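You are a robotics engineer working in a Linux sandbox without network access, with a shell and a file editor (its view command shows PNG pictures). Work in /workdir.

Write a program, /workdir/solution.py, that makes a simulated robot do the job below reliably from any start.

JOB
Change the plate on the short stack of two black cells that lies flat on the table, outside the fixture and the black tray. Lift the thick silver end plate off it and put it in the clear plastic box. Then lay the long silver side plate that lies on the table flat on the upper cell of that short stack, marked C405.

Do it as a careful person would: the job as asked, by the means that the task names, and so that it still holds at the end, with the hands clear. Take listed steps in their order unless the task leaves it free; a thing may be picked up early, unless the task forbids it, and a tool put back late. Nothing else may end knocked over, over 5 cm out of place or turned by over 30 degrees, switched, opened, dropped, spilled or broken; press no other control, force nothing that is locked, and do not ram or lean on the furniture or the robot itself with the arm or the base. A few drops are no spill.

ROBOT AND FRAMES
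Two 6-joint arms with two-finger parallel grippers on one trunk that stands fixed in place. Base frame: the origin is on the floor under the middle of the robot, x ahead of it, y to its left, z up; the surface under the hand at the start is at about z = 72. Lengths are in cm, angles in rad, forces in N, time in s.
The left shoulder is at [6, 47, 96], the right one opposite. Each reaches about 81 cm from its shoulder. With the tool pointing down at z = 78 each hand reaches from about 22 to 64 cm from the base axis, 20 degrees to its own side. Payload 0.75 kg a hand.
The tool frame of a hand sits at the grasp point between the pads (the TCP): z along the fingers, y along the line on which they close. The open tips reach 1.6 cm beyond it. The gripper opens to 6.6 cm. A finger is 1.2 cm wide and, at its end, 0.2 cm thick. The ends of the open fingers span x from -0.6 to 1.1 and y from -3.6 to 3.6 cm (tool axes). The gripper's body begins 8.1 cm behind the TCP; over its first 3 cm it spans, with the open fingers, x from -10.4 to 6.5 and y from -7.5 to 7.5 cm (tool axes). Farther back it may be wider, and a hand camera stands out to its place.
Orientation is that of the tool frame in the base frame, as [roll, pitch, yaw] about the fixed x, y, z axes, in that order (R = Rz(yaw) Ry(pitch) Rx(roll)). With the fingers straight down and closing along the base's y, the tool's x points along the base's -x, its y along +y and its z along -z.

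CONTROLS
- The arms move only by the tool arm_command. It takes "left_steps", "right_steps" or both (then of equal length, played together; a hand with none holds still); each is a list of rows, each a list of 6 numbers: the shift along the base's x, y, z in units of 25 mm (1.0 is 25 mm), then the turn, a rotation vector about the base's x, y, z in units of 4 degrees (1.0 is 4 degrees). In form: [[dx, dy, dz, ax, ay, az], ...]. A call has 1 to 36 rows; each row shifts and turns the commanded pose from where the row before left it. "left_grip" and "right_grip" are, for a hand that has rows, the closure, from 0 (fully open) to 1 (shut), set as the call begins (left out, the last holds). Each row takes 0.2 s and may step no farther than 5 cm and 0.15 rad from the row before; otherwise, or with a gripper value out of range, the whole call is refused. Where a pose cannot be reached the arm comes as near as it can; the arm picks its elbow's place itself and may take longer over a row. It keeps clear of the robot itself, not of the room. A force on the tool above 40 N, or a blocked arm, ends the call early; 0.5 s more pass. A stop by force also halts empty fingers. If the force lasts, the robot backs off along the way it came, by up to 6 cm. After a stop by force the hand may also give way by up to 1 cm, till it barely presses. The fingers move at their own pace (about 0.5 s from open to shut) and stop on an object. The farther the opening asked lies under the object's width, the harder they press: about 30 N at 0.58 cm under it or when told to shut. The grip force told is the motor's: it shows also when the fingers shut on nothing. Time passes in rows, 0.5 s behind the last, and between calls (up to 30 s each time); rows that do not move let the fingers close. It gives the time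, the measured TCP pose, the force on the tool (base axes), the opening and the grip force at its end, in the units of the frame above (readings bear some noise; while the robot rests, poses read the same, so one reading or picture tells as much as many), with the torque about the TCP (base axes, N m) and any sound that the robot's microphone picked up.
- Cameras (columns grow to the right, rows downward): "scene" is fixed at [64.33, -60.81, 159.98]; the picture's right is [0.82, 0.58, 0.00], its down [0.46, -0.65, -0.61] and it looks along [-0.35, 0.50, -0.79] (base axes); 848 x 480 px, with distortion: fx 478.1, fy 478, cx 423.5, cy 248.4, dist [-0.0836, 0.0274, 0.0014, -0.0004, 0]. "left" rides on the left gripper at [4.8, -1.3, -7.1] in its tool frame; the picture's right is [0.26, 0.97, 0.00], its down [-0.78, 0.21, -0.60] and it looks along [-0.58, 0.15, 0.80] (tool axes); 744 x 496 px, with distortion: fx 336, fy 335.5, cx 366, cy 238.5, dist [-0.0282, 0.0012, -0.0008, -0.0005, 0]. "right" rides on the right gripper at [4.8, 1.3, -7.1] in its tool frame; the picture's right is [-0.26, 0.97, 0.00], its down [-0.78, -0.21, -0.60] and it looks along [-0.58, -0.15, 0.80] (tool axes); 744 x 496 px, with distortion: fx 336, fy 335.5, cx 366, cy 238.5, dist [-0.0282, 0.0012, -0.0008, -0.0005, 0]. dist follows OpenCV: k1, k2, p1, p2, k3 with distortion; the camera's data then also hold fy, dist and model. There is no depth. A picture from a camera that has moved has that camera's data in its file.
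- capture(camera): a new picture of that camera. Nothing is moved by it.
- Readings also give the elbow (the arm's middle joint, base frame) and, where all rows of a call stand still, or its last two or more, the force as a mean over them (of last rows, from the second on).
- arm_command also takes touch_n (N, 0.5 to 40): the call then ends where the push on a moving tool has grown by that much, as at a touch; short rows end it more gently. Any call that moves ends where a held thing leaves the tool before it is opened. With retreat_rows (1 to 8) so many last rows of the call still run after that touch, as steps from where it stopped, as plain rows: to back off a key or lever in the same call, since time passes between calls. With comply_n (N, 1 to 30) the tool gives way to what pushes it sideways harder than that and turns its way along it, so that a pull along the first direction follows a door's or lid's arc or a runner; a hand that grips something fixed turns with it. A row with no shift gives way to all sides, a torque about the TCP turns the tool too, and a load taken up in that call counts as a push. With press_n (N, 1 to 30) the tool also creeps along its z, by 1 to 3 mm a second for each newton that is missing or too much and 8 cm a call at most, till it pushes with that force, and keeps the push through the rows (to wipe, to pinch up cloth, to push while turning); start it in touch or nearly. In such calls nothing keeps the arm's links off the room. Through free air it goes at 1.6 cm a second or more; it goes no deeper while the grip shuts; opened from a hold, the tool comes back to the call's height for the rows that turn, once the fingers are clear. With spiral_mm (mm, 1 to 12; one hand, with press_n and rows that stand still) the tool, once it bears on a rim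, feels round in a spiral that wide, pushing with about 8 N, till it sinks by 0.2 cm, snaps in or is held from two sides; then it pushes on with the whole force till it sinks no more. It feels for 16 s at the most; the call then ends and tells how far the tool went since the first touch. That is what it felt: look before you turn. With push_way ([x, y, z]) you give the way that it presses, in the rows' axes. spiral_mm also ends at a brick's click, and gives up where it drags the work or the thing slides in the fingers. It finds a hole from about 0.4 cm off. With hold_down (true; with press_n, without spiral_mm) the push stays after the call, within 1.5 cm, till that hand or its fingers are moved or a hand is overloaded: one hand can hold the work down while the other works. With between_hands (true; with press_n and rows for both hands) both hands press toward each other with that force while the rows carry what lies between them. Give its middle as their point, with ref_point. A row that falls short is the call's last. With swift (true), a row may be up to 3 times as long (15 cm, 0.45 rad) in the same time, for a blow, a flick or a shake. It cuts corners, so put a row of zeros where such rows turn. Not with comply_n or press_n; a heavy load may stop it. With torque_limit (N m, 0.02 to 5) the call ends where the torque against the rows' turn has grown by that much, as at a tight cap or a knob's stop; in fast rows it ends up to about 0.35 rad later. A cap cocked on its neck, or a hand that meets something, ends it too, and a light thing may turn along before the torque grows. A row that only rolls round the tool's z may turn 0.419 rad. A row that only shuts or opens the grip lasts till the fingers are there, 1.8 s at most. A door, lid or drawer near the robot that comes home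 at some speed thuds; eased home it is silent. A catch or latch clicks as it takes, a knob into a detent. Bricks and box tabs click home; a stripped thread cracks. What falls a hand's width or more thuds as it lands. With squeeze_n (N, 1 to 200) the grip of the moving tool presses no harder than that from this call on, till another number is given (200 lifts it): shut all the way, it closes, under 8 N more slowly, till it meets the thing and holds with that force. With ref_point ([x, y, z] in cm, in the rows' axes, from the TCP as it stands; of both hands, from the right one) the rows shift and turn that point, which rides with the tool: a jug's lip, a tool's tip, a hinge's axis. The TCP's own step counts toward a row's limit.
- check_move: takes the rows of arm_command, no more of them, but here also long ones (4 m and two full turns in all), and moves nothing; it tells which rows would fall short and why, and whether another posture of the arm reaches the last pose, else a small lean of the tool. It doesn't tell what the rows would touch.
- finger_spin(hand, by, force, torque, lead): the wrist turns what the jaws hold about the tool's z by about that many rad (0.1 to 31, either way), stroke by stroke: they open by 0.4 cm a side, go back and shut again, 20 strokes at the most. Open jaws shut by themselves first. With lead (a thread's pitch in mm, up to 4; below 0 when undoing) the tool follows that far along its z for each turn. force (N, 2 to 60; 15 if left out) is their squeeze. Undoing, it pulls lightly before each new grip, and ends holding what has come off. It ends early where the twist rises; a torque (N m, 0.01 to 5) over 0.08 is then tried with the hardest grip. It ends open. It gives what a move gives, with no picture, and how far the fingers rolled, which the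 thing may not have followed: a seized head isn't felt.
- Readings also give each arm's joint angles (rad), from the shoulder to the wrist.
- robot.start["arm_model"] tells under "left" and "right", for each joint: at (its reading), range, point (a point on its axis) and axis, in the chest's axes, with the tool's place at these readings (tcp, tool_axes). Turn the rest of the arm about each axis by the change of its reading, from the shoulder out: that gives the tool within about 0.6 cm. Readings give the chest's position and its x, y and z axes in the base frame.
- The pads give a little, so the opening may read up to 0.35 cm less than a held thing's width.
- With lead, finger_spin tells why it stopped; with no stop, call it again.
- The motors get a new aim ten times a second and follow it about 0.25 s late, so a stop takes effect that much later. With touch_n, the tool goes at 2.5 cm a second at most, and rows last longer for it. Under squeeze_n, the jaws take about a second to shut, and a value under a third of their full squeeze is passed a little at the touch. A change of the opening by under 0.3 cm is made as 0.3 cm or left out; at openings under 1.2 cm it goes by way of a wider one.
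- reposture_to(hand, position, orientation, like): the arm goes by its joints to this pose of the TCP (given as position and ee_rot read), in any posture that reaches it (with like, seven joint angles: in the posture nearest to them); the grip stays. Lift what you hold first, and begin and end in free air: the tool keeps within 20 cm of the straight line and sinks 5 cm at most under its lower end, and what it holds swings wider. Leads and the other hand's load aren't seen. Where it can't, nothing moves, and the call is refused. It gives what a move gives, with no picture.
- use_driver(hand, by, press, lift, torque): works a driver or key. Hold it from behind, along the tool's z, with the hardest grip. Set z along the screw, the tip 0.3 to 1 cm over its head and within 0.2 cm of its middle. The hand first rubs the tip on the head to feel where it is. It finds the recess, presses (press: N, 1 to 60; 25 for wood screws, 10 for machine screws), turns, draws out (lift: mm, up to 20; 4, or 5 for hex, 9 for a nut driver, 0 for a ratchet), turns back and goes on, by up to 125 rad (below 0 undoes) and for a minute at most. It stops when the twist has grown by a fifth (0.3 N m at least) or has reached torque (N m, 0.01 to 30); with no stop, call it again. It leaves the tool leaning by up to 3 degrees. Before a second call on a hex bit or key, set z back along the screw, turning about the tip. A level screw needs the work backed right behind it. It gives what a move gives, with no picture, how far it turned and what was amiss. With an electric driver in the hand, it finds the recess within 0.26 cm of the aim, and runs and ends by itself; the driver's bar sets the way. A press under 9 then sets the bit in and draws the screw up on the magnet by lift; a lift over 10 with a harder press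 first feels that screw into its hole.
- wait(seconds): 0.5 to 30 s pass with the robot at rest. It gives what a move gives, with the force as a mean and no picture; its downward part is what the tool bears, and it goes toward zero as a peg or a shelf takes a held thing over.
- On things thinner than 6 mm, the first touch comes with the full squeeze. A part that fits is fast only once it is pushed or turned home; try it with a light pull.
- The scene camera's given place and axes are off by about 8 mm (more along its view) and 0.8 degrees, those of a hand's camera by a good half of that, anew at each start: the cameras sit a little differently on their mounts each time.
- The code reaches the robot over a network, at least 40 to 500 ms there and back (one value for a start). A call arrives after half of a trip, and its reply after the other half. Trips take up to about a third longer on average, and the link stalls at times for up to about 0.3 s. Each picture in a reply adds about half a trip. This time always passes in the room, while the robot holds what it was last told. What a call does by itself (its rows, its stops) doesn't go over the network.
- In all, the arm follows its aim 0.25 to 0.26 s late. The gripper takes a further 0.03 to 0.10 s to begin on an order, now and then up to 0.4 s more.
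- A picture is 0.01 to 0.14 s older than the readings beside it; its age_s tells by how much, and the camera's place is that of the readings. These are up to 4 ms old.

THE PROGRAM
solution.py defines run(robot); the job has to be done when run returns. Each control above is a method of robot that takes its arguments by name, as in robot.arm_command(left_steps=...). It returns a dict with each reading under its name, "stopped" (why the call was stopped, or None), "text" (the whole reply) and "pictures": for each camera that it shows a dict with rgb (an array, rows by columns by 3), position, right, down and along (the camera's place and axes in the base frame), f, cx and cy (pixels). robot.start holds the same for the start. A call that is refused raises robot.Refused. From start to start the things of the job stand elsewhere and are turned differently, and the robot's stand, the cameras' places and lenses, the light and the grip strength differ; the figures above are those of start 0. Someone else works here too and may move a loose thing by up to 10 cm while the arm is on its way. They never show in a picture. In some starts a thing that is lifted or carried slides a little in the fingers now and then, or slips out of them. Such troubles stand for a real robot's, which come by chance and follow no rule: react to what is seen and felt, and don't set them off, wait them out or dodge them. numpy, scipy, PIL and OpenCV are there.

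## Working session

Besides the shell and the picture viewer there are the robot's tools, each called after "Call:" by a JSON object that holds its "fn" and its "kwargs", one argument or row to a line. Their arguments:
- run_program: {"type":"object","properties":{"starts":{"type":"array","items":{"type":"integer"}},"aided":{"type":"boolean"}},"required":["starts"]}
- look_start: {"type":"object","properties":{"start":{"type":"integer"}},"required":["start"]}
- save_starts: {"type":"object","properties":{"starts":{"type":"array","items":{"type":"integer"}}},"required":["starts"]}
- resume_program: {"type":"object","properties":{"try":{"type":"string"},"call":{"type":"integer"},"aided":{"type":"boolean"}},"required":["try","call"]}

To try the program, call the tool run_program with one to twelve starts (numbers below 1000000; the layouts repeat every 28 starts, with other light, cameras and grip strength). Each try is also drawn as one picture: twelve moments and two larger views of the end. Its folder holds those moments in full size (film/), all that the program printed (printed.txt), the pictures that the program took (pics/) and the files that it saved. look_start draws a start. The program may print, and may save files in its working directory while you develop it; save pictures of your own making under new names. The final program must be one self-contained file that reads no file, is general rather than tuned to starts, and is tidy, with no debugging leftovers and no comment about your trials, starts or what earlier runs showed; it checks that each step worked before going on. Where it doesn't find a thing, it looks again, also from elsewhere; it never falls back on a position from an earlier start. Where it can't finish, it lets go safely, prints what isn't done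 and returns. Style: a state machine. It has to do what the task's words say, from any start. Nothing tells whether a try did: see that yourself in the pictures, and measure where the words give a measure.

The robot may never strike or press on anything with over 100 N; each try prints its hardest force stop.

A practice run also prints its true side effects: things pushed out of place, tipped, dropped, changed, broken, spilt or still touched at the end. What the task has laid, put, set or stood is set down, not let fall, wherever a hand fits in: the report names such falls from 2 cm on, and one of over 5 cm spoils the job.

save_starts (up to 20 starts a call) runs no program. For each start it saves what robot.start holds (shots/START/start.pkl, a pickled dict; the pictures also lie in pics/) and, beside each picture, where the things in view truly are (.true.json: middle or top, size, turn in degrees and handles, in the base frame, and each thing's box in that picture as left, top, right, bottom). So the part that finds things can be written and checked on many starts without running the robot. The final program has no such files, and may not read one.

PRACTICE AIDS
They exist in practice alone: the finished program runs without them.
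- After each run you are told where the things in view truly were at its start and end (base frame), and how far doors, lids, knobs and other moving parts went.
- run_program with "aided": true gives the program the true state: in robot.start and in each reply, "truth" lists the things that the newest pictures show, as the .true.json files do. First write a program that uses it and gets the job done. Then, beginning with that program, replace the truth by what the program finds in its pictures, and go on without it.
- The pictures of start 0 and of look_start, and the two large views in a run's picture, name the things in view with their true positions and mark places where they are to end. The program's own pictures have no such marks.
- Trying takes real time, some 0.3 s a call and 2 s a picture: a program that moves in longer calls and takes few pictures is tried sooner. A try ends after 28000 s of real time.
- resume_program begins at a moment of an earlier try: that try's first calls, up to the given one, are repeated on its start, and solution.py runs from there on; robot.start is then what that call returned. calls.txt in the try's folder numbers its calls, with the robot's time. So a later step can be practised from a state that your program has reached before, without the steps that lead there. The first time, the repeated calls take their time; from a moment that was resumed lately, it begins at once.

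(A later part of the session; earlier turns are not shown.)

```bash
cd /workdir; (python3 dev/p1.py end_plate > /tmp/p1e.txt 2>&1; python3 dev/z1.py 0 84 box > /tmp/zbox.txt 2>&1) & (python3 dev/p1.py side_plate > /tmp/p1s.txt 2>&1; python3 dev/z1.py 0 56 efall side > /tmp/zo.txt 2>&1); wait; cut -c1-250 /tmp/p1e.txt /tmp/p1s.txt; cat /tmp/zbox.txt /tmp/zo.txt
```

```text
 0 [53. -8.] | r c2.8 g(-0.5,0.0) l30 sw-10 sl(-7,2,-50) h80>0 b[0.  0.  0.4] gap[1.9 2.4] r[55.7 49.7 28.5] z95 0.9s
 1 [58. -3.] | r c5.2 g(4.7,-5.6) l30 sw-5 sl(-5,-1,-35) h85>50 s[-3.2 -2.   9. ] gap[1.9 3. ] r[55.9 49.3 49.3] z82 | r c0.6 g(-0.5,0.0) l30 sw0 sl(-7,0,-10) h50>172 b[0.  0.  0.4] gap[3.  2.4] r[55.2 50.1 45.2] z95 1.9s
 2 [58. -3.] | l c9.3 g(-8.3,-1.9) l40 sw-10 sl(-5,2,-30) h-10>-40 s[-4.2  2.   9. ] gap[2.8 3.5] r[55.4 52.5 52.5] z82 | r c2.1 g(-0.6,0.0) l35 sw0 sl(-9,0,-20) h50>-180 b[-2.   0.   0.4] gap[2.9 2.2] r[55.5 50.2 51.2] z95 1.3s
 3 [58.  2.] | l c7.4 g(-4.5,-5.6) l35 sw5 sl(-4,1,45) h-85>-40 s[-2.2  2.   9. ] gap[2.9 2.9] r[55.5 50.2 50.2] z82 | l c3.6 g(0.6,0.0) l35 sw0 sl(-4,4,0) h-40>-90 s[-24.   2.   0.] gap[2.9 2.9] r[54.9 49.4 42.9] z85 | r c0.0 g(-0.2,0.0) l20 sw0 sl(
 4 [53. -3.] | l c3.9 g(-8.3,-2.2) l35 sw0 sl(-5,2,-20) h0>-20 s[-3.2  2.   9. ] gap[2.9 3.5] r[54.6 49.1 49.1] z82 | r c0.6 g(-0.5,0.0) l30 sw0 sl(-8,1,-20) h70>-180 b[0.  0.  0.4] gap[2.9 2.4] r[55.1 50.  47.2] z95 1.4s
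 5 [58. -3.] | r c5.9 g(-0.9,-5.6) l40 sw-10 sl(-5,-1,-40) h80>40 s[-3.2 -2.   9. ] gap[2.8 2.8] r[56.  52.5 52.5] z82 | r c0.4 g(-0.5,0.0) l30 sw0 sl(3,-10,-20) h40>-89 b[0.  0.  0.4] gap[2.9 2.4] r[55.1 52.  41.6] z92 1.2s
 6 [58. -8.] | r c8.4 g(-6.0,-5.6) l40 sw-10 sl(-5,3,-10) h80>70 s[-4.2  2.   9. ] gap[2.8 2.9] r[56.1 54.1 54.1] z82 | r c1.4 g(-0.5,0.0) l30 sw0 sl(-6,1,-30) h70>-180 b[0.  0.  0.4] gap[2.9 2.4] r[55.1 50.2 49.7] z95 1.3s
 7 [53. -8.] | r c2.8 g(-0.5,0.0) l30 sw-10 sl(-7,2,-50) h80>0 b[0.  0.  0.4] gap[1.9 2.4] r[55.8 49.7 28.4] z95 0.9s
 8 [53. -8.] | r c2.8 g(-0.5,0.0) l30 sw-10 sl(-7,2,-50) h80>0 b[0.  0.  0.4] gap[1.9 2.4] r[55.8 49.7 28.5] z95 0.9s
 9 [53. -3.] | l c3.9 g(-8.3,-2.2) l35 sw0 sl(-5,2,-20) h0>-20 s[-3.2  2.   9. ] gap[2.9 3.5] r[54.6 49.1 49.1] z82 | r c0.6 g(-0.5,0.0) l30 sw0 sl(-8,1,-20) h70>-180 b[0.  0.  0.4] gap[2.9 2.4] r[55.1 50.  47.2] z95 1.5s
10 [53. -3.] | l c3.9 g(-8.3,-2.2) l35 sw0 sl(-5,2,-20) h0>-20 s[-3.2  2.   9. ] gap[2.9 3.5] r[54.6 49.1 49.1] z82 | r c0.6 g(-0.5,0.0) l30 sw0 sl(-8,1,-20) h70>-180 b[0.  0.  0.4] gap[2.9 2.4] r[55.1 49.9 47.1] z95 1.4s
11 [48. -3.] | r c0.7 g(-0.5,0.0) l30 sw-5 sl(-3,-2,-30) h85>-10 b[0.  0.  0.4] gap[3.  2.4] r[55.3 49.5 28.3] z95 1.4s
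12 [53. -3.] | r c2.7 g(4.9,-5.6) l20 sw0 sl(-2,-2,-30) h90>60 s[-0.2 -2.   9. ] gap[2.6 3.2] r[54.5 50.7 50.7] z82 | r c0.6 g(-0.5,0.0) l30 sw0 sl(-5,-1,-20) h60>0 b[0.  0.  0.4] gap[3.  2.4] r[54.1 49.4 25.6] z95 1.9s
13 [58. -8.] | r c8.4 g(-6.0,-5.6) l40 sw-10 sl(-5,3,-10) h80>70 s[-4.2  2.   9. ] gap[2.8 2.9] r[56.1 54.1 54.1] z82 | r c1.4 g(-0.5,0.0) l30 sw0 sl(-6,1,-30) h70>-180 b[0.  0.  0.4] gap[2.9 2.4] r[55.1 50.2 49.7] z95 1.6s
14 [48. -3.] | r c1.0 g(-0.5,0.0) l30 sw-5 sl(-4,-2,-20) h85>1 b[0.  0.  0.4] gap[3.  2.4] r[55.3 49.3 25.2] z95 1.5s
15 [53. -3.] | l c3.9 g(-8.3,-2.2) l35 sw0 sl(-5,2,-20) h0>-20 s[-3.2  2.   9. ] gap[2.9 3.5] r[54.6 49.  49. ] z82 | r c0.6 g(-0.5,0.0) l30 sw0 sl(-8,1,-20) h70>-180 b[0.  0.  0.4] gap[2.9 2.4] r[55.1 50.  47.2] z95 1.4s
16 [58. -3.] | l c9.3 g(-8.3,-1.9) l40 sw-10 sl(-5,2,-30) h-10>-40 s[-4.2  2.   9. ] gap[2.8 3.5] r[55.4 52.4 52.4] z82 | r c2.1 g(-0.6,0.0) l35 sw0 sl(-9,1,0) h50>-180 b[-2.   0.   0.4] gap[2.9 2.2] r[55.6 50.2 51.2] z92 1.2s
17 [53. -3.] | r c4.0 g(-0.6,-5.6) l35 sw0 sl(-3,-1,-20) h90>70 s[-1.2 -1.   9. ] gap[2.9 2.9] r[54.5 50.7 50.7] z82 | r c1.6 g(-0.5,0.0) l30 sw0 sl(-6,0,-30) h70>-176 b[0.  0.  0.4] gap[3.  2.4] r[54.7 49.6 47.6] z95 1.9s
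18 [53. -3.] | l c3.9 g(-8.3,-2.2) l35 sw0 sl(-5,2,-20) h0>-20 s[-3.2  2.   9. ] gap[2.9 3.5] r[54.6 49.1 49.1] z82 | r c0.6 g(-0.5,0.0) l30 sw0 sl(-8,1,-20) h70>-180 b[0.  0.  0.4] gap[2.9 2.4] r[55.1 50.  47.2] z95 1.4s
19 [58.  2.] | l c7.5 g(-4.5,-5.6) l35 sw5 sl(-4,1,45) h-85>-40 s[-2.2  2.   9. ] gap[2.9 2.9] r[55.5 50.2 50.2] z82 | l c3.6 g(0.6,0.0) l35 sw0 sl(-4,4,0) h-40>-90 s[-24.   2.   0.] gap[2.9 2.9] r[54.9 49.4 42.9] z85 | r c0.0 g(-0.2,0.0) l20 sw0 sl(
20 [53. -3.] | l c3.8 g(-8.3,-2.2) l35 sw0 sl(-5,2,-20) h0>-20 s[-3.2  2.   9. ] gap[2.9 3.5] r[54.6 49.1 49.1] z82 | r c0.6 g(-0.5,0.0) l30 sw0 sl(-7,0,-20) h70>179 b[0.  0.  0.4] gap[3.  2.4] r[55.1 49.8 51.6] z95 1.5s
21 [53. -8.] | r c2.8 g(-0.5,0.0) l30 sw-10 sl(-7,2,-50) h80>0 b[0.  0.  0.4] gap[1.9 2.4] r[55.7 49.6 28.5] z95 0.9s
22 [58. -8.] | r c4.4 g(-0.6,-5.6) l35 sw-5 sl(-4,-1,-25) h85>60 s[-2.2 -1.   9. ] gap[2.9 2.9] r[55.  50.5 50.5] z82 | r c1.5 g(-0.5,0.0) l30 sw0 sl(-5,0,-20) h60>176 b[0.  0.  0.4] gap[3.  2.4] r[54.2 49.6 47.8] z95 2.0s
23 [53. -8.] | r c2.1 g(-0.5,0.0) l30 sw-10 sl(-3,-3,-30) h80>-3 b[ 1.  -0.1  0.4] gap[3.  2.5] r[55.8 49.3 24.2] z95 1.3s
24 [58. -3.] | l c8.7 g(-8.3,-1.9) l40 sw-10 sl(-5,1,-20) h-10>-30 s[-4.2  1.   9. ] gap[2.8 3.1] r[55.4 51.9 51.9] z82 | r c3.7 g(-0.6,0.0) l35 sw0 sl(-6,-1,-10) h60>15 s[-24.   3.   0.] gap[2.9 2.9] r[55.4 50.  47.8] z85 | r c0.0 g(-0.0,0.0) l10 sw
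25 [58.  2.] | l c7.0 g(-8.3,-2.2) l35 sw0 sl(-6,2,20) h0>20 s[-4.2  2.   9. ] gap[2.9 2.9] r[54.4 51.3 51.3] z82 | l c3.5 g(0.6,0.0) l35 sw0 sl(-3,3,20) h-70>0 s[-24.  -2.   0.] gap[2.9 2.9] r[55.  49.5 50.3] z87 | r c0.0 g(0.0,0.0) l10 sw0 sl(-2,-3
26 [53. -8.] | r c2.8 g(-0.5,0.0) l30 sw-10 sl(-7,2,-50) h80>0 b[0.  0.  0.4] gap[1.9 2.4] r[55.7 49.7 28.5] z95 0.9s
27 [48. -3.] | r c1.2 g(-0.5,0.0) l30 sw-5 sl(-5,-1,-10) h85>4 b[0.  0.  0.4] gap[3.  2.4] r[55.3 50.  26.4] z95 1.4s
 0 [53. -8.] | l c3.0 g(1.6,-5.3) l45 sw0 sl(0,0,0) h-92>-15 s[-0.5  0.5  9. ] gap[2.3 2.3] r[36.2 35.6 55.5] z89 3.1s
 1 [58. -3.] | l c3.5 g(0.4,-5.3) l0 sw0 sl(0,0,0) h130>90 s[-28.  11.   0.] gap[2.8 2.8] r[51.9 51.9 47.8] z86 | r c0.5 g(0.4,-5.3) l40 sw-0 sl(0,0,0) h90>5 s[0. 0. 9.] gap[2.4 2.4] r[51.8 51.6 54.7] z86 5.2s
 2 [58. -3.] | l c2.2 g(-1.6,5.3) l45 sw0 sl(0,0,0) h21>-10 s[0.  0.5 9. ] gap[2.3 2.3] r[43.2 42.8 55.5] z87 2.2s
 3 [58.  2.] | l c3.6 g(-0.4,5.3) l0 sw0 sl(0,0,0) h-2>-150 s[ 0. 26.  0.] gap[2.8 2.8] r[49.8 49.7 50.6] z86 | l c0.6 g(0.4,5.3) l45 sw0 sl(0,0,0) h30>-5 s[0. 0. 9.] gap[2.3 2.3] r[43.6 43.2 54.3] z86 4.5s
 4 [53. -3.] | l c0.8 g(0.4,5.3) l45 sw0 sl(0,0,0) h3>-5 s[0. 0. 9.] gap[2.3 2.3] r[44.  43.7 54.8] z86 2.0s
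 5 [58. -3.] | l c2.2 g(1.6,-5.3) l45 sw0 sl(0,0,0) h77>-10 s[0.  0.5 9. ] gap[2.3 2.3] r[44.5 44.1 55.5] z87 2.9s
 6 [58. -8.] | l c4.7 g(0.4,-5.3) l0 sw0 sl(0,0,0) h-122>105 s[-24.  20.   0.] gap[2.8 2.8] r[39.7 39.6 46.1] z89 | r c1.7 g(-1.6,5.3) l45 sw0 sl(0,0,0) h105>5 s[ 0.  -0.5  9. ] gap[2.3 2.3] r[50.6 50.2 55.2] z87 5.5s
 7 [53. -8.] | l c3.7 g(-0.4,-5.3) l0 sw0 sl(0,0,0) h-53>-60 s[-19.  20.   0.] gap[2.8 2.8] r[47.5 47.5 47.2] z77 | r c0.6 g(0.4,5.3) l40 sw0 sl(1,1,-10) h120>5 s[0. 0. 9.] gap[2.4 2.4] r[54.6 54.4 54.9] z86 4.3s
 8 [53. -8.] | l c3.7 g(-0.4,5.3) l0 sw0 sl(0,-1,20) h-43>-60 s[-19.  20.   0.] gap[2.8 2.8] r[48.7 51.  45.7] z77 | r c0.6 g(0.4,5.3) l40 sw0 sl(1,1,-10) h120>5 s[0. 0. 9.] gap[2.4 2.4] r[54.6 54.4 54.9] z86 4.1s
 9 [53. -3.] | l c3.8 g(-0.4,5.3) l0 sw0 sl(2,0,0) h-27>-150 s[ 5. 27.  0.] gap[2.8 2.8] r[36.2 37.7 51.9] z86 | l c0.8 g(0.4,5.3) l45 sw0 sl(0,0,0) h30>-5 s[0. 0. 9.] gap[2.3 2.3] r[45.7 45.4 54.8] z86 4.5s
10 [53. -3.] | l c0.8 g(-0.4,-5.3) l45 sw0 sl(0,0,0) h9>-5 s[0. 0. 9.] gap[2.3 2.3] r[37.1 36.7 54.8] z86 2.3s
11 [48. -3.] | l c3.2 g(0.4,-5.3) l0 sw0 sl(0,1,-10) h-49>-120 s[10. 27.  0.] gap[2.8 2.8] r[40.5 38.7 51.5] z83 | l c0.2 g(-0.4,-5.3) l35 sw0 sl(0,0,0) h60>0 s[0. 0. 9.] gap[2.6 2.6] r[51.8 51.6 54.4] z90 8.3s
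12 [53. -3.] | l c3.6 g(-0.4,5.3) l25 sw0 sl(0,0,-10) h21>90 s[-23.  15.   0.] gap[2.8 2.8] r[52.7 51.  52.1] z83 | r c0.4 g(-0.4,5.3) l40 sw0 sl(0,0,0) h90>0 s[0. 0. 9.] gap[2.4 2.4] r[55.1 54.9 51.7] z86 4.8s
13 [58. -8.] | l c4.7 g(0.4,5.3) l0 sw0 sl(-1,-3,0) h91>30 s[-16.  12.   0.] gap[2.8 2.8] r[53.4 54.  51.2] z86 | r c1.7 g(-1.6,5.3) l45 sw0 sl(0,0,0) h30>5 s[ 0.  -0.5  9. ] gap[2.3 2.3] r[51.9 51.5 55.2] z87 6.0s
14 [48. -3.] | l c0.2 g(-0.4,-5.3) l35 sw0 sl(1,0,10) h-130>0 s[0. 0. 9.] gap[2.6 2.6] r[45.2 44.  54.4] z86 3.9s
15 [53. -3.] | l c0.8 g(0.4,5.3) l45 sw0 sl(0,0,0) h-73>-5 s[0. 0. 9.] gap[2.3 2.3] r[40.  39.7 54.8] z92 3.5s
16 [58. -3.] | l c2.2 g(-1.6,5.3) l45 sw0 sl(0,0,10) h91>-10 s[0.  0.5 9. ] gap[2.3 2.3] r[47.7 49.8 55.5] z87 4.1s
17 [53. -3.] | l c3.8 g(0.4,5.3) l0 sw0 sl(0,0,0) h87>45 s[ 5. 27.  0.] gap[2.8 2.8] r[52.6 52.6 52.5] z83 | l c0.8 g(0.4,5.3) l45 sw0 sl(0,0,0) h45>-5 s[0. 0. 9.] gap[2.3 2.3] r[48.8 48.5 54.8] z88 6.9s
18 [53. -3.] | l c0.8 g(-0.4,-5.3) l45 sw0 sl(0,0,0) h69>-5 s[0. 0. 9.] gap[2.3 2.3] r[45.  44.7 54.8] z86 3.3s
19 [58.  2.] | l c1.9 g(1.6,-5.3) l45 sw0 sl(0,0,10) h-1>0 s[0. 0. 9.] gap[2.3 2.3] r[42.1 42.1 53.5] z87 2.3s
20 [53. -3.] | l c3.8 g(0.4,-5.3) l0 sw0 sl(0,-2,20) h-27>-135 s[ 5. 23.  0.] gap[2.8 2.8] r[44.3 46.9 53.2] z86 | l c0.8 g(-0.4,-5.3) l45 sw0 sl(0,0,0) h45>-5 s[0. 0. 9.] gap[2.3 2.3] r[51.3 51.  54.8] z86 5.7s
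21 [53. -8.] | l c3.0 g(2.6,-5.3) l45 sw-0 sl(2,-3,20) h-173>-10 s[-0.5  0.5  9. ] gap[2.3 2.3] r[54.4 54.2 55.4] z87 4.4s
22 [58. -8.] | l c3.7 g(0.4,5.3) l40 sw0 sl(-1,0,10) h-1>15 s[-20.  12.   0.] gap[2.4 2.4] r[53.7 53.1 45.6] z77 | r c0.5 g(0.4,-5.3) l35 sw0 sl(0,0,0) h15>-5 s[0.  0.5 9. ] gap[2.6 2.6] r[48.8 48.6 53.6] z86 7.2s
23 [53. -8.] | l c3.1 g(0.4,-5.3) l0 sw0 sl(1,0,0) h-174>-165 s[-15.  16.   0.] gap[2.7 2.8] r[37.5 38.2 45.2] z77 | r c0.1 g(-0.4,5.3) l25 sw0 sl(-1,-4,0) h15>0 s[0. 0. 9.] gap[2.7 2.8] r[54.4 50.4 51.9] z86 7.1s
24 [58. -3.] | l c3.9 g(0.4,5.3) l45 sw0 sl(0,-2,0) h-56>-15 s[-0.5  0.5  9. ] gap[2.3 2.3] r[51.4 51.5 56.5] z86 3.4s
25 [58.  2.] | l c0.6 g(-0.4,-5.3) l45 sw0 sl(0,0,0) h-145>-5 s[0. 0. 9.] gap[2.3 2.3] r[53.5 53.2 54.3] z86 4.7s
26 [53. -8.] | l c2.9 g(-2.6,5.3) l45 sw0 sl(0,0,0) h13>-10 s[0.  0.5 9. ] gap[2.3 2.3] r[39.7 39.2 55.7] z87 2.8s
27 [48. -3.] | l c3.2 g(0.4,5.3) l0 sw0 sl(0,0,0) h-82>15 s[ 6. 23.  0.] gap[2.5 2.8] r[33.  32.9 52.5] z77 | l c0.2 g(0.4,5.3) l35 sw0 sl(0,0,0) h15>0 s[0. 0. 9.] gap[2.6 2.6] r[43.9 43.7 54.4] z86 6.3s
box {' rc': 12, ' ld rc': 17, ' rd rc': 38, ' ld lc rc': 11, ' rd rd rc': 1, ' ld ld lc rc': 1, ' rd rc rc': 2, ' ld rc rc': 1, ' ld lc lc rc': 1}
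efall {' rc': 47, ' rd rd ld rc': 1, ' rd rc': 1, ' lc rc': 6, ' rd ld rc': 1}
side {' lc rc': 16, ' lc': 32, ' lc lc': 8}
```

Call:
{"fn": "run_program", "kwargs": {
  "starts": [52,55,58,62,63,64,65,66,67,68,69,70],
  "aided": true
}}

```text
start 52: the program ran to its end; ended at 274 s after 107 calls; force stops 0; side effects: none; picture: runs/035_start52/film.png
truly, at the start (base frame, cm): end plate middle [59.8, -3.0, 82.0], turned -90.0 degrees; reject box middle [43.8, -28.9, 80.1], turned 9.0 degrees; side plate middle [59.5, 23.1, 72.8], turned -56.0 degrees; battery cell middle [58.0, -2.8, 78.7], turned 0.0 degrees
truly, at the end (base frame, cm): end plate middle [43.4, -28.8, 73.4], turned 10.0 degrees; reject box middle [43.8, -28.9, 80.1], turned 9.0 degrees; side plate middle [57.1, -2.8, 81.8], turned -18.0 degrees; battery cell middle [58.0, -2.8, 78.7], turned 0.0 degrees
truly, parts that move: tall yellow clamp slides from 0 (shut) to 20 (open) mm: 0 at the start, 0 to 0 on the way, 0 at the end; short yellow clamp slides from 0 (shut) to 20 (open) mm: 0 at the start, 0 to 0 on the way, 0 at the end; near black pusher slides from 0 (shut) to 20 (open) mm: 0 at the start, 0 to 0 on the way, 0 at the end; red stop button slides from 0 (shut) to 8 (open) mm: 0 at the start, 0 to 0 on the way, 0 at the end; rear clamp switch turns from 0 (shut) to 90 (open) degrees: 0 at the start, 0 to 0 on the way, 0 at the end; front clamp switch turns from 0 (shut) to 90 (open) degrees: 0 at the start, 0 to 0 on the way, 0 at the end; side clamp switch turns from 0 (shut) to 90 (open) degrees: 0 at the start, 0 to 0 on the way, 0 at the end; blue reset button slides from 0 (shut) to 4 (open) mm: -0 at the start, -0 to -0 on the way, -0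 at the end

calls 107 pics 18 t 274.2 cpu 71 legs 3

start 55: the program ran to its end; ended at 725 s after 231 calls; force stops 0; side effects: none; picture: runs/035_start55/film.png
truly, at the start (base frame, cm): end plate middle [49.8, -3.0, 82.0], turned -90.0 degrees; reject box middle [34.9, -28.8, 80.1], turned 4.0 degrees; side plate middle [30.4, 33.6, 72.8], turned -82.0 degrees; battery cell middle [48.0, -2.8, 78.7], turned 0.0 degrees; battery cell middle [48.0, -2.8, 74.2], turned 0.0 degrees; red stop button middle [45.1, 46.8, 79.1], slid to 0.0 (shut 0.0, open 0.8)
truly, at the end (base frame, cm): end plate middle [34.7, 5.6, 77.1], turned -161.0 degrees; reject box middle [34.9, -30.1, 80.1], turned 1.0 degrees; side plate middle [30.4, 33.6, 72.8], turned -82.0 degrees; battery cell middle [48.2, -3.2, 78.7], turned 2.0 degrees
truly, parts that move: red stop button slides from 0 (shut) to 8 (open) mm: 0 at the start, 0 to 0 on the way, 0 at the end; tall yellow clamp slides from 0 (shut) to 20 (open) mm: 0 at the start, 0 to 0 on the way, 0 at the end; short yellow clamp slides from 0 (shut) to 20 (open) mm: 0 at the start, 0 to 0 on the way, 0 at the end; near black pusher slides from 0 (shut) to 20 (open) mm: 0 at the start, 0 to 0 on the way, 0 at the end; far black pusher slides from 0 (shut) to 12 (open) mm: 0 at the start, 0 to 0 on the way, 0 at the end; rear clamp switch turns from 0 (shut) to 90 (open) degrees: 0 at the start, 0 to 0 on the way, 0 at the end
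ack: the end plate isn't where it was.
Setback: the end plate isn't where it was.
Setback: the end plate isn't where it was.
Setback: the end plate isn't where it was.
Setback: the end plate isn't where it was.
Setback: the end plate isn't where it was.
Setback: there is no safe way to move the end plate.
Setback: there is no safe way to move the end plate.
Setback: there is no safe way to move the end plate.
Setback: there is no safe way to move the end plate.
Setback: there is no safe way to move the end plate.
Setback: the end plate isn't under the hand.
Setback: the end plate isn't under the hand.
Not done: the end plate isn't in the box.
Not done: the side plate isn't laid on the stack.
calls 231 pics 70 t 724.3 cpu 322 legs 2

start 58: the program ran to its end; ended at 251 s after 109 calls; force stops 0; side effects: none; picture: runs/035_start58/film.png
truly, at the start (base frame, cm): end plate middle [59.8, -3.0, 82.0], turned -90.0 degrees; reject box middle [43.0, -25.0, 80.1], turned 0.0 degrees; side plate middle [49.6, 14.7, 72.8], turned 21.0 degrees; battery cell middle [58.0, -2.8, 78.7], turned 0.0 degrees; battery cell middle [58.0, -2.8, 74.2], turned 0.0 degrees
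truly, at the end (base frame, cm): end plate middle [45.8, -26.3, 73.4], turned 179.0 degrees; reject box middle [43.0, -25.0, 80.1], turned 0.0 degrees; side plate middle [57.9, -2.2, 81.8], turned -9.0 degrees; battery cell middle [58.0, -2.8, 78.7], turned 0.0 degrees
truly, parts that move: front clamp switch turns from 0 (shut) to 90 (open) degrees: 0 at the start, 0 to 0 on the way, 0 at the end; side clamp switch turns from 0 (shut) to 90 (open) degrees: 0 at the start, 0 to 0 on the way, 0 at the end; blue reset button slides from 0 (shut) to 4 (open) mm: -0 at the start, -0 to -0 on the way, -0 at the end; console power switch turns from 0 (shut) to 90 (open) degrees: 90 at the start, 90 to 90 on the way, 90 at the end; red stop button slides from 0 (shut) to 8 (open) mm: 0 at the start, 0 to 0 on the way, 0 at the end; rear clamp switch turns from 0 (shut) to 90 (open) degrees: 0 at the start, 0 to 0 on the way, 0 at the end; tall yellow clamp slides from 0 (shut) to 20 (open) mm: 0 at the start, 0 to 0 on the way, 0 at the end; short yellow clamp slides from 0 (shut) to 20 (open) mm: 0 at the start, 0 to 0 on the way, 0 at the end

calls 109 pics 20 t 250.2 cpu 71 legs 3

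start 62: the program ran to its end; ended at 487 s after 178 calls; force stops 0; side effects: none; picture: runs/035_start62/film.png
truly, at the start (base frame, cm): end plate middle [59.7, -8.0, 82.0], turned -90.0 degrees; reject box middle [43.0, -30.0, 80.1], turned 0.0 degrees; side plate middle [39.1, 17.2, 72.8], turned -122.0 degrees; battery cell middle [58.0, -7.8, 78.7], turned 0.0 degrees
truly, at the end (base frame, cm): end plate middle [37.8, -27.7, 73.4], turned 178.0 degrees; reject box middle [37.9, -27.0, 80.1], turned 0.0 degrees; side plate middle [57.0, -8.7, 81.8], turned 180.0 degrees; battery cell middle [58.0, -7.8, 78.7], turned 0.0 degrees
truly, parts that move: red stop button slides from 0 (shut) to 8 (open) mm: 0 at the start, 0 to 0 on the way, 0 at the end; rear clamp switch turns from 0 (shut) to 90 (open) degrees: 0 at the start, 0 to 0 on the way, 0 at the end; front clamp switch turns from 0 (shut) to 90 (open) degrees: 0 at the start, 0 to 0 on the way, 0 at the end; side clamp switch turns from 0 (shut) to 90 (open) degrees: 0 at the start, 0 to 0 on the way, 0 at the end; blue reset button slides from 0 (shut) to 4 (open) mm: -0 at the start, -0 to -0 on the way, -0 at the end; tall yellow clamp slides from 0 (shut) to 20 (open) mm: 0 at the start, 0 to 0 on the way, 0 at the end; short yellow clamp slides from 0 (shut) to 20 (open) mm: 0 at the start, 0 to 0 on the way, 0 at the end; near black pusher slides from 0 (shut) to 20 (open) mm: 0 at the start, 0 to 0 on the way, 0 at the end
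Setback: the fingers landed on something.
   STOP 132 stopped in row 6 (left hand): the held thing left the tool; the commanded pose is now the 
Setback: the part slipped out of the fingers.
calls 178 pics 34 t 486.1 cpu 128 legs 6

start 63: the program ran to its end; ended at 380 s after 143 calls; force stops 0; side effects: none; picture: runs/035_start63/film.png
truly, at the start (base frame, cm): end plate middle [54.8, -8.0, 82.0], turned -90.0 degrees; reject box middle [38.0, -30.0, 80.1], turned 0.0 degrees; side plate middle [37.3, 14.3, 72.8], turned 127.0 degrees; battery cell middle [53.0, -7.8, 78.7], turned 0.0 degrees; battery cell middle [53.0, -7.8, 74.2], turned 0.0 degrees
truly, at the end (base frame, cm): end plate middle [40.4, -31.8, 73.4], turned 177.0 degrees; reject box middle [38.0, -30.0, 80.1], turned 0.0 degrees; side plate middle [53.0, -9.9, 81.8], turned -179.0 degrees; battery cell middle [53.0, -7.8, 78.7], turned 0.0 degrees
truly, parts that move: console power switch turns from 0 (shut) to 90 (open) degrees: 90 at the start, 90 to 90 on the way, 90 at the end; red stop button slides from 0 (shut) to 8 (open) mm: 0 at the start, 0 to 0 on the way, 0 at the end; rear clamp switch turns from 0 (shut) to 90 (open) degrees: 0 at the start, 0 to 0 on the way, 0 at the end; front clamp switch turns from 0 (shut) to 90 (open) degrees: 0 at the start, 0 to 0 on the way, 0 at the end; side clamp switch turns from 0 (shut) to 90 (open) degrees: 0 at the start, 0 to 0 on the way, 0 at the end; blue reset button slides from 0 (shut) to 4 (open) mm: -0 at the start, -0 to -0 on the way, -0 at the end; tall yellow clamp slides from 0 (shut) to 20 (open) mm: 0 at the start, 0 to 0 on the way, 0 at the end; short yellow clamp slides from 0 (shut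) to 20 (open) mm: 0 at the start, 0 to 0 on the way, 0 at the end
Setback: the side plate isn't under the hand.
calls 143 pics 27 t 379.2 cpu 114 legs 3

start 64: the program ran to its end; ended at 457 s after 181 calls; force stops 0; side effects: none; picture: runs/035_start64/film.png
truly, at the start (base frame, cm): end plate middle [54.8, -8.0, 82.0], turned -90.0 degrees; reject box middle [38.0, -30.0, 80.1], turned 0.0 degrees; side plate middle [48.5, 23.9, 72.8], turned 137.0 degrees; battery cell middle [53.0, -7.8, 78.7], turned 0.0 degrees; battery cell middle [53.0, -7.8, 74.2], turned 0.0 degrees
truly, at the end (base frame, cm): end plate middle [37.8, -30.7, 73.4], turned 2.0 degrees; reject box middle [38.0, -30.0, 80.1], turned 0.0 degrees; side plate middle [53.0, -7.5, 81.8], turned 164.0 degrees; battery cell middle [53.0, -7.8, 78.7], turned 0.0 degrees
truly, parts that move: red stop button slides from 0 (shut) to 8 (open) mm: 0 at the start, 0 to 0 on the way, 0 at the end; console power switch turns from 0 (shut) to 90 (open) degrees: 90 at the start, 90 to 90 on the way, 90 at the end; rear clamp switch turns from 0 (shut) to 90 (open) degrees: 0 at the start, 0 to 0 on the way, 0 at the end; front clamp switch turns from 0 (shut) to 90 (open) degrees: 0 at the start, 0 to 0 on the way, 0 at the end; side clamp switch turns from 0 (shut) to 90 (open) degrees: 0 at the start, 0 to 0 on the way, 0 at the end; tall yellow clamp slides from 0 (shut) to 20 (open) mm: 0 at the start, 0 to 0 on the way, 0 at the end; short yellow clamp slides from 0 (shut) to 20 (open) mm: 0 at the start, 0 to 0 on the way, 0 at the end; near black pusher slides from 0 (shut) to 20 (open) mm: 0 at the start, 0 to 0 on the way, 0 at the end
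   STOP 71 stopped in row 7 (left hand): the held thing left the tool; the commanded pose is now the 
Setback: the part slipped out of the fingers.
   STOP 134 stopped in row 6 (right hand): the held thing left the tool; the commanded pose is now the
Setback: the part slipped out of the fingers.
calls 181 pics 32 t 456.4 cpu 141 legs 5

start 65: the program ran to its end; ended at 352 s after 142 calls; force stops 0; side effects: none; picture: runs/035_start65/film.png
truly, at the start (base frame, cm): end plate middle [54.8, -3.0, 82.0], turned -90.0 degrees; reject box middle [38.0, -25.0, 80.1], turned 0.0 degrees; side plate middle [35.4, 29.7, 72.8], turned 153.0 degrees; battery cell middle [53.0, -2.8, 78.7], turned 0.0 degrees; battery cell middle [53.0, -2.8, 74.2], turned 0.0 degrees
truly, at the end (base frame, cm): end plate middle [38.4, -24.4, 73.4], turned -176.0 degrees; reject box middle [38.0, -25.0, 80.1], turned 0.0 degrees; side plate middle [53.3, -3.2, 81.8], turned -4.0 degrees; battery cell middle [53.0, -2.8, 78.7], turned 0.0 degrees
truly, parts that move: tall yellow clamp slides from 0 (shut) to 20 (open) mm: 0 at the start, 0 to 0 on the way, 0 at the end; short yellow clamp slides from 0 (shut) to 20 (open) mm: 0 at the start, 0 to 0 on the way, 0 at the end; near black pusher slides from 0 (shut) to 20 (open) mm: 0 at the start, 0 to 0 on the way, 0 at the end; red stop button slides from 0 (shut) to 8 (open) mm: 0 at the start, 0 to 0 on the way, 0 at the end; rear clamp switch turns from 0 (shut) to 90 (open) degrees: 0 at the start, 0 to 0 on the way, 0 at the end; front clamp switch turns from 0 (shut) to 90 (open) degrees: 0 at the start, 0 to 0 on the way, 0 at the end; side clamp switch turns from 0 (shut) to 90 (open) degrees: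 0 at the start, 0 to 0 on the way, 0 at the end; blue reset button slides from 0 (shut) to 4 (open) mm: -0 at the start, -0 to -0 on the way, -0 at the end

calls 142 pics 24 t 350.9 cpu 94 legs 4

start 66: the program ran to its end; ended at 328 s after 128 calls; force stops 0; side effects: end plate was dropped, not set down; end plate was let fall 14 cm into its place; picture: runs/035_start66/film.png
truly, at the start (base frame, cm): end plate middle [54.8, -3.0, 82.0], turned -90.0 degrees; reject box middle [38.0, -25.0, 80.1], turned 0.0 degrees; side plate middle [51.2, 24.1, 72.8], turned -172.0 degrees; battery cell middle [53.0, -2.8, 78.7], turned 0.0 degrees; battery cell middle [53.0, -2.8, 74.2], turned 0.0 degrees
truly, at the end (base frame, cm): end plate middle [40.6, -28.8, 73.4], turned -91.0 degrees; reject box middle [43.3, -28.8, 80.1], turned 0.0 degrees; side plate middle [53.1, -3.3, 81.8], turned 175.0 degrees; battery cell middle [53.0, -2.8, 78.7], turned 0.0 degrees
truly, parts that move: tall yellow clamp slides from 0 (shut) to 20 (open) mm: 0 at the start, 0 to 0 on the way, 0 at the end; short yellow clamp slides from 0 (shut) to 20 (open) mm: 0 at the start, 0 to 0 on the way, 0 at the end; near black pusher slides from 0 (shut) to 20 (open) mm: 0 at the start, 0 to 0 on the way, 0 at the end; red stop button slides from 0 (shut) to 8 (open) mm: 0 at the start, 0 to 0 on the way, 0 at the end; rear clamp switch turns from 0 (shut) to 90 (open) degrees: 0 at the start, 0 to 0 on the way, 0 at the end; front clamp switch turns from 0 (shut) to 90 (open) degrees: 0 at the start, 0 to 0 on the way, 0 at the end; side clamp switch turns from 0 (shut) to 90 (open) degrees: 0 at the start, 0 to 0 on the way, 0 at the end; blue reset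 button slides from 0 (shut) to 4 (open) mm: -0 at the start, -0 to -0 on the way, -0 at the end
   STOP 49 stopped in row 14 (right hand): the held thing left the tool; the commanded pose is now th
Setback: the part slipped out of the fingers.
   STOP 82 stopped in row 7 (left hand): the held thing left the tool; the commanded pose is now the 
Setback: the part slipped out of the fingers.
Not done as asked: the end plate slipped and fell into its place instead of being set down.
calls 128 pics 25 t 327.7 cpu 116 legs 4

start 67: the program ran to its end; ended at 289 s after 115 calls; force stops 0; side effects: end plate was dropped, not set down; end plate was let fall 6 cm into its place; picture: runs/035_start67/film.png
truly, at the start (base frame, cm): end plate middle [49.8, -3.0, 82.0], turned -90.0 degrees; reject box middle [35.4, -29.0, 80.1], turned -10.0 degrees; side plate middle [34.6, 20.1, 72.8], turned -49.0 degrees; battery cell middle [48.0, -2.8, 78.7], turned 0.0 degrees; battery cell middle [48.0, -2.8, 74.2], turned 0.0 degrees
truly, at the end (base frame, cm): end plate middle [34.8, -33.5, 73.4], turned -4.0 degrees; reject box middle [34.2, -30.2, 80.1], turned -4.0 degrees; side plate middle [48.5, -2.7, 81.8], turned 4.0 degrees; battery cell middle [48.0, -2.8, 78.7], turned 0.0 degrees
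truly, parts that move: tall yellow clamp slides from 0 (shut) to 20 (open) mm: 0 at the start, 0 to 0 on the way, 0 at the end; short yellow clamp slides from 0 (shut) to 20 (open) mm: 0 at the start, 0 to 0 on the way, 0 at the end; near black pusher slides from 0 (shut) to 20 (open) mm: 0 at the start, 0 to 0 on the way, 0 at the end; far black pusher slides from 0 (shut) to 12 (open) mm: 0 at the start, 0 to 0 on the way, 0 at the end; red stop button slides from 0 (shut) to 8 (open) mm: 0 at the start, 0 to 0 on the way, 0 at the end; rear clamp switch turns from 0 (shut) to 90 (open) degrees: 0 at the start, 0 to 0 on the way, 0 at the end; front clamp switch turns from 0 (shut) to 90 (open) degrees: 0 at the start, 0 to 0 on the way, 0 at the end; side clamp switch turns from 0 (shut) to 90 (open) degrees: 0 at the start, 0 to 0 on the way, 0 at the end
   STOP 30 stopped in row 10 (right hand): the held thing left the tool; the commanded pose is now th
Setback: the part slipped out of the fingers.
Not done as asked: the end plate slipped and fell into its place instead of being set down.
calls 115 pics 20 t 288.6 cpu 94 legs 3

start 68: the program ran to its end; ended at 222 s after 101 calls; force stops 0; side effects: none; picture: runs/035_start68/film.png
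truly, at the start (base frame, cm): end plate middle [54.8, -3.0, 82.0], turned -90.0 degrees; reject box middle [34.9, -30.7, 80.1], turned -180.0 degrees; side plate middle [57.8, 30.0, 72.8], turned -159.0 degrees; battery cell middle [53.0, -2.8, 78.7], turned 0.0 degrees; battery cell middle [53.0, -2.8, 74.2], turned 0.0 degrees
truly, at the end (base frame, cm): end plate middle [35.5, -30.9, 73.4], turned -179.0 degrees; reject box middle [34.9, -30.7, 80.1], turned -180.0 degrees; side plate middle [53.3, -3.8, 81.8], turned 176.0 degrees; battery cell middle [53.0, -2.8, 78.7], turned 0.0 degrees
truly, parts that move: tall yellow clamp slides from 0 (shut) to 20 (open) mm: 0 at the start, 0 to 0 on the way, 0 at the end; short yellow clamp slides from 0 (shut) to 20 (open) mm: 0 at the start, 0 to 0 on the way, 0 at the end; near black pusher slides from 0 (shut) to 20 (open) mm: 0 at the start, 0 to 0 on the way, 0 at the end; red stop button slides from 0 (shut) to 8 (open) mm: 0 at the start, 0 to 0 on the way, 0 at the end; rear clamp switch turns from 0 (shut) to 90 (open) degrees: 0 at the start, 0 to 0 on the way, 0 at the end; front clamp switch turns from 0 (shut) to 90 (open) degrees: 0 at the start, 0 to 0 on the way, 0 at the end; side clamp switch turns from 0 (shut) to 90 (open) degrees: 0 at the start, 0 to 0 on the way, 0 at the end; blue reset button slides from 0 (shut) to 4 (open) mm: -0 at the start, -0 to -0 on the way, -0 at the end

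calls 101 pics 18 t 221.6 cpu 74 legs 3

start 69: the program ran to its end; ended at 461 s after 169 calls; force stops 0; side effects: none; picture: runs/035_start69/film.png
truly, at the start (base frame, cm): end plate middle [59.8, -8.0, 82.0], turned -90.0 degrees; reject box middle [43.0, -30.0, 80.1], turned 0.0 degrees; side plate middle [57.7, 19.5, 72.8], turned 91.0 degrees; battery cell middle [58.0, -7.8, 78.7], turned 0.0 degrees
truly, at the end (base frame, cm): end plate middle [45.7, -29.6, 73.4], turned -179.0 degrees; reject box middle [43.0, -30.0, 80.1], turned 0.0 degrees; side plate middle [58.5, -8.2, 81.8], turned -170.0 degrees; battery cell middle [58.0, -7.8, 78.7], turned 0.0 degrees
truly, parts that move: tall yellow clamp slides from 0 (shut) to 20 (open) mm: 0 at the start, 0 to 0 on the way, 0 at the end; short yellow clamp slides from 0 (shut) to 20 (open) mm: 0 at the start, 0 to 0 on the way, 0 at the end; near black pusher slides from 0 (shut) to 20 (open) mm: 0 at the start, 0 to 0 on the way, 0 at the end; red stop button slides from 0 (shut) to 8 (open) mm: 0 at the start, 0 to 0 on the way, 0 at the end; rear clamp switch turns from 0 (shut) to 90 (open) degrees: 0 at the start, 0 to 0 on the way, 0 at the end; front clamp switch turns from 0 (shut) to 90 (open) degrees: 0 at the start, 0 to 0 on the way, 0 at the end; side clamp switch turns from 0 (shut) to 90 (open) degrees: 0 at the start, 0 to 0 on the way, 0 at the end; blue reset button slides from 0 (shut) to 4 (open) mm: -0 at the start, -0 to -0 on the way, -0 at the end
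Setback: the fingers missed the side plate.
calls 169 pics 28 t 460.6 cpu 115 legs 5

start 70: the program ran to its end; ended at 192 s after 86 calls; force stops 0; side effects: none; picture: runs/035_start70/film.png
truly, at the start (base frame, cm): end plate middle [49.8, -3.0, 82.0], turned -90.0 degrees; reject box middle [34.0, -30.2, 80.1], turned 1.0 degrees; side plate middle [33.4, 19.2, 72.8], turned 50.0 degrees; battery cell middle [48.0, -2.8, 78.7], turned 0.0 degrees; battery cell middle [48.0, -2.8, 74.2], turned 0.0 degrees
truly, at the end (base frame, cm): end plate middle [35.4, -28.5, 73.4], turned -177.0 degrees; reject box middle [34.0, -30.2, 80.1], turned 1.0 degrees; side plate middle [47.6, -3.4, 81.8], turned 178.0 degrees; battery cell middle [48.0, -2.8, 78.7], turned 0.0 degrees
truly, parts that move: tall yellow clamp slides from 0 (shut) to 20 (open) mm: 0 at the start, 0 to 0 on the way, 0 at the end; short yellow clamp slides from 0 (shut) to 20 (open) mm: 0 at the start, 0 to 0 on the way, 0 at the end; near black pusher slides from 0 (shut) to 20 (open) mm: 0 at the start, 0 to 0 on the way, 0 at the end; far black pusher slides from 0 (shut) to 12 (open) mm: 0 at the start, 0 to 0 on the way, 0 at the end; red stop button slides from 0 (shut) to 8 (open) mm: 0 at the start, 0 to 0 on the way, 0 at the end; rear clamp switch turns from 0 (shut) to 90 (open) degrees: 0 at the start, 0 to 0 on the way, 0 at the end; front clamp switch turns from 0 (shut) to 90 (open) degrees: 0 at the start, 0 to 0 on the way, 0 at the end; side clamp switch turns from 0 (shut) to 90 (open) degrees: 0 at the start, 0 to 0 on the way, 0 at the end

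calls 86 pics 14 t 191.5 cpu 66 legs 2
```

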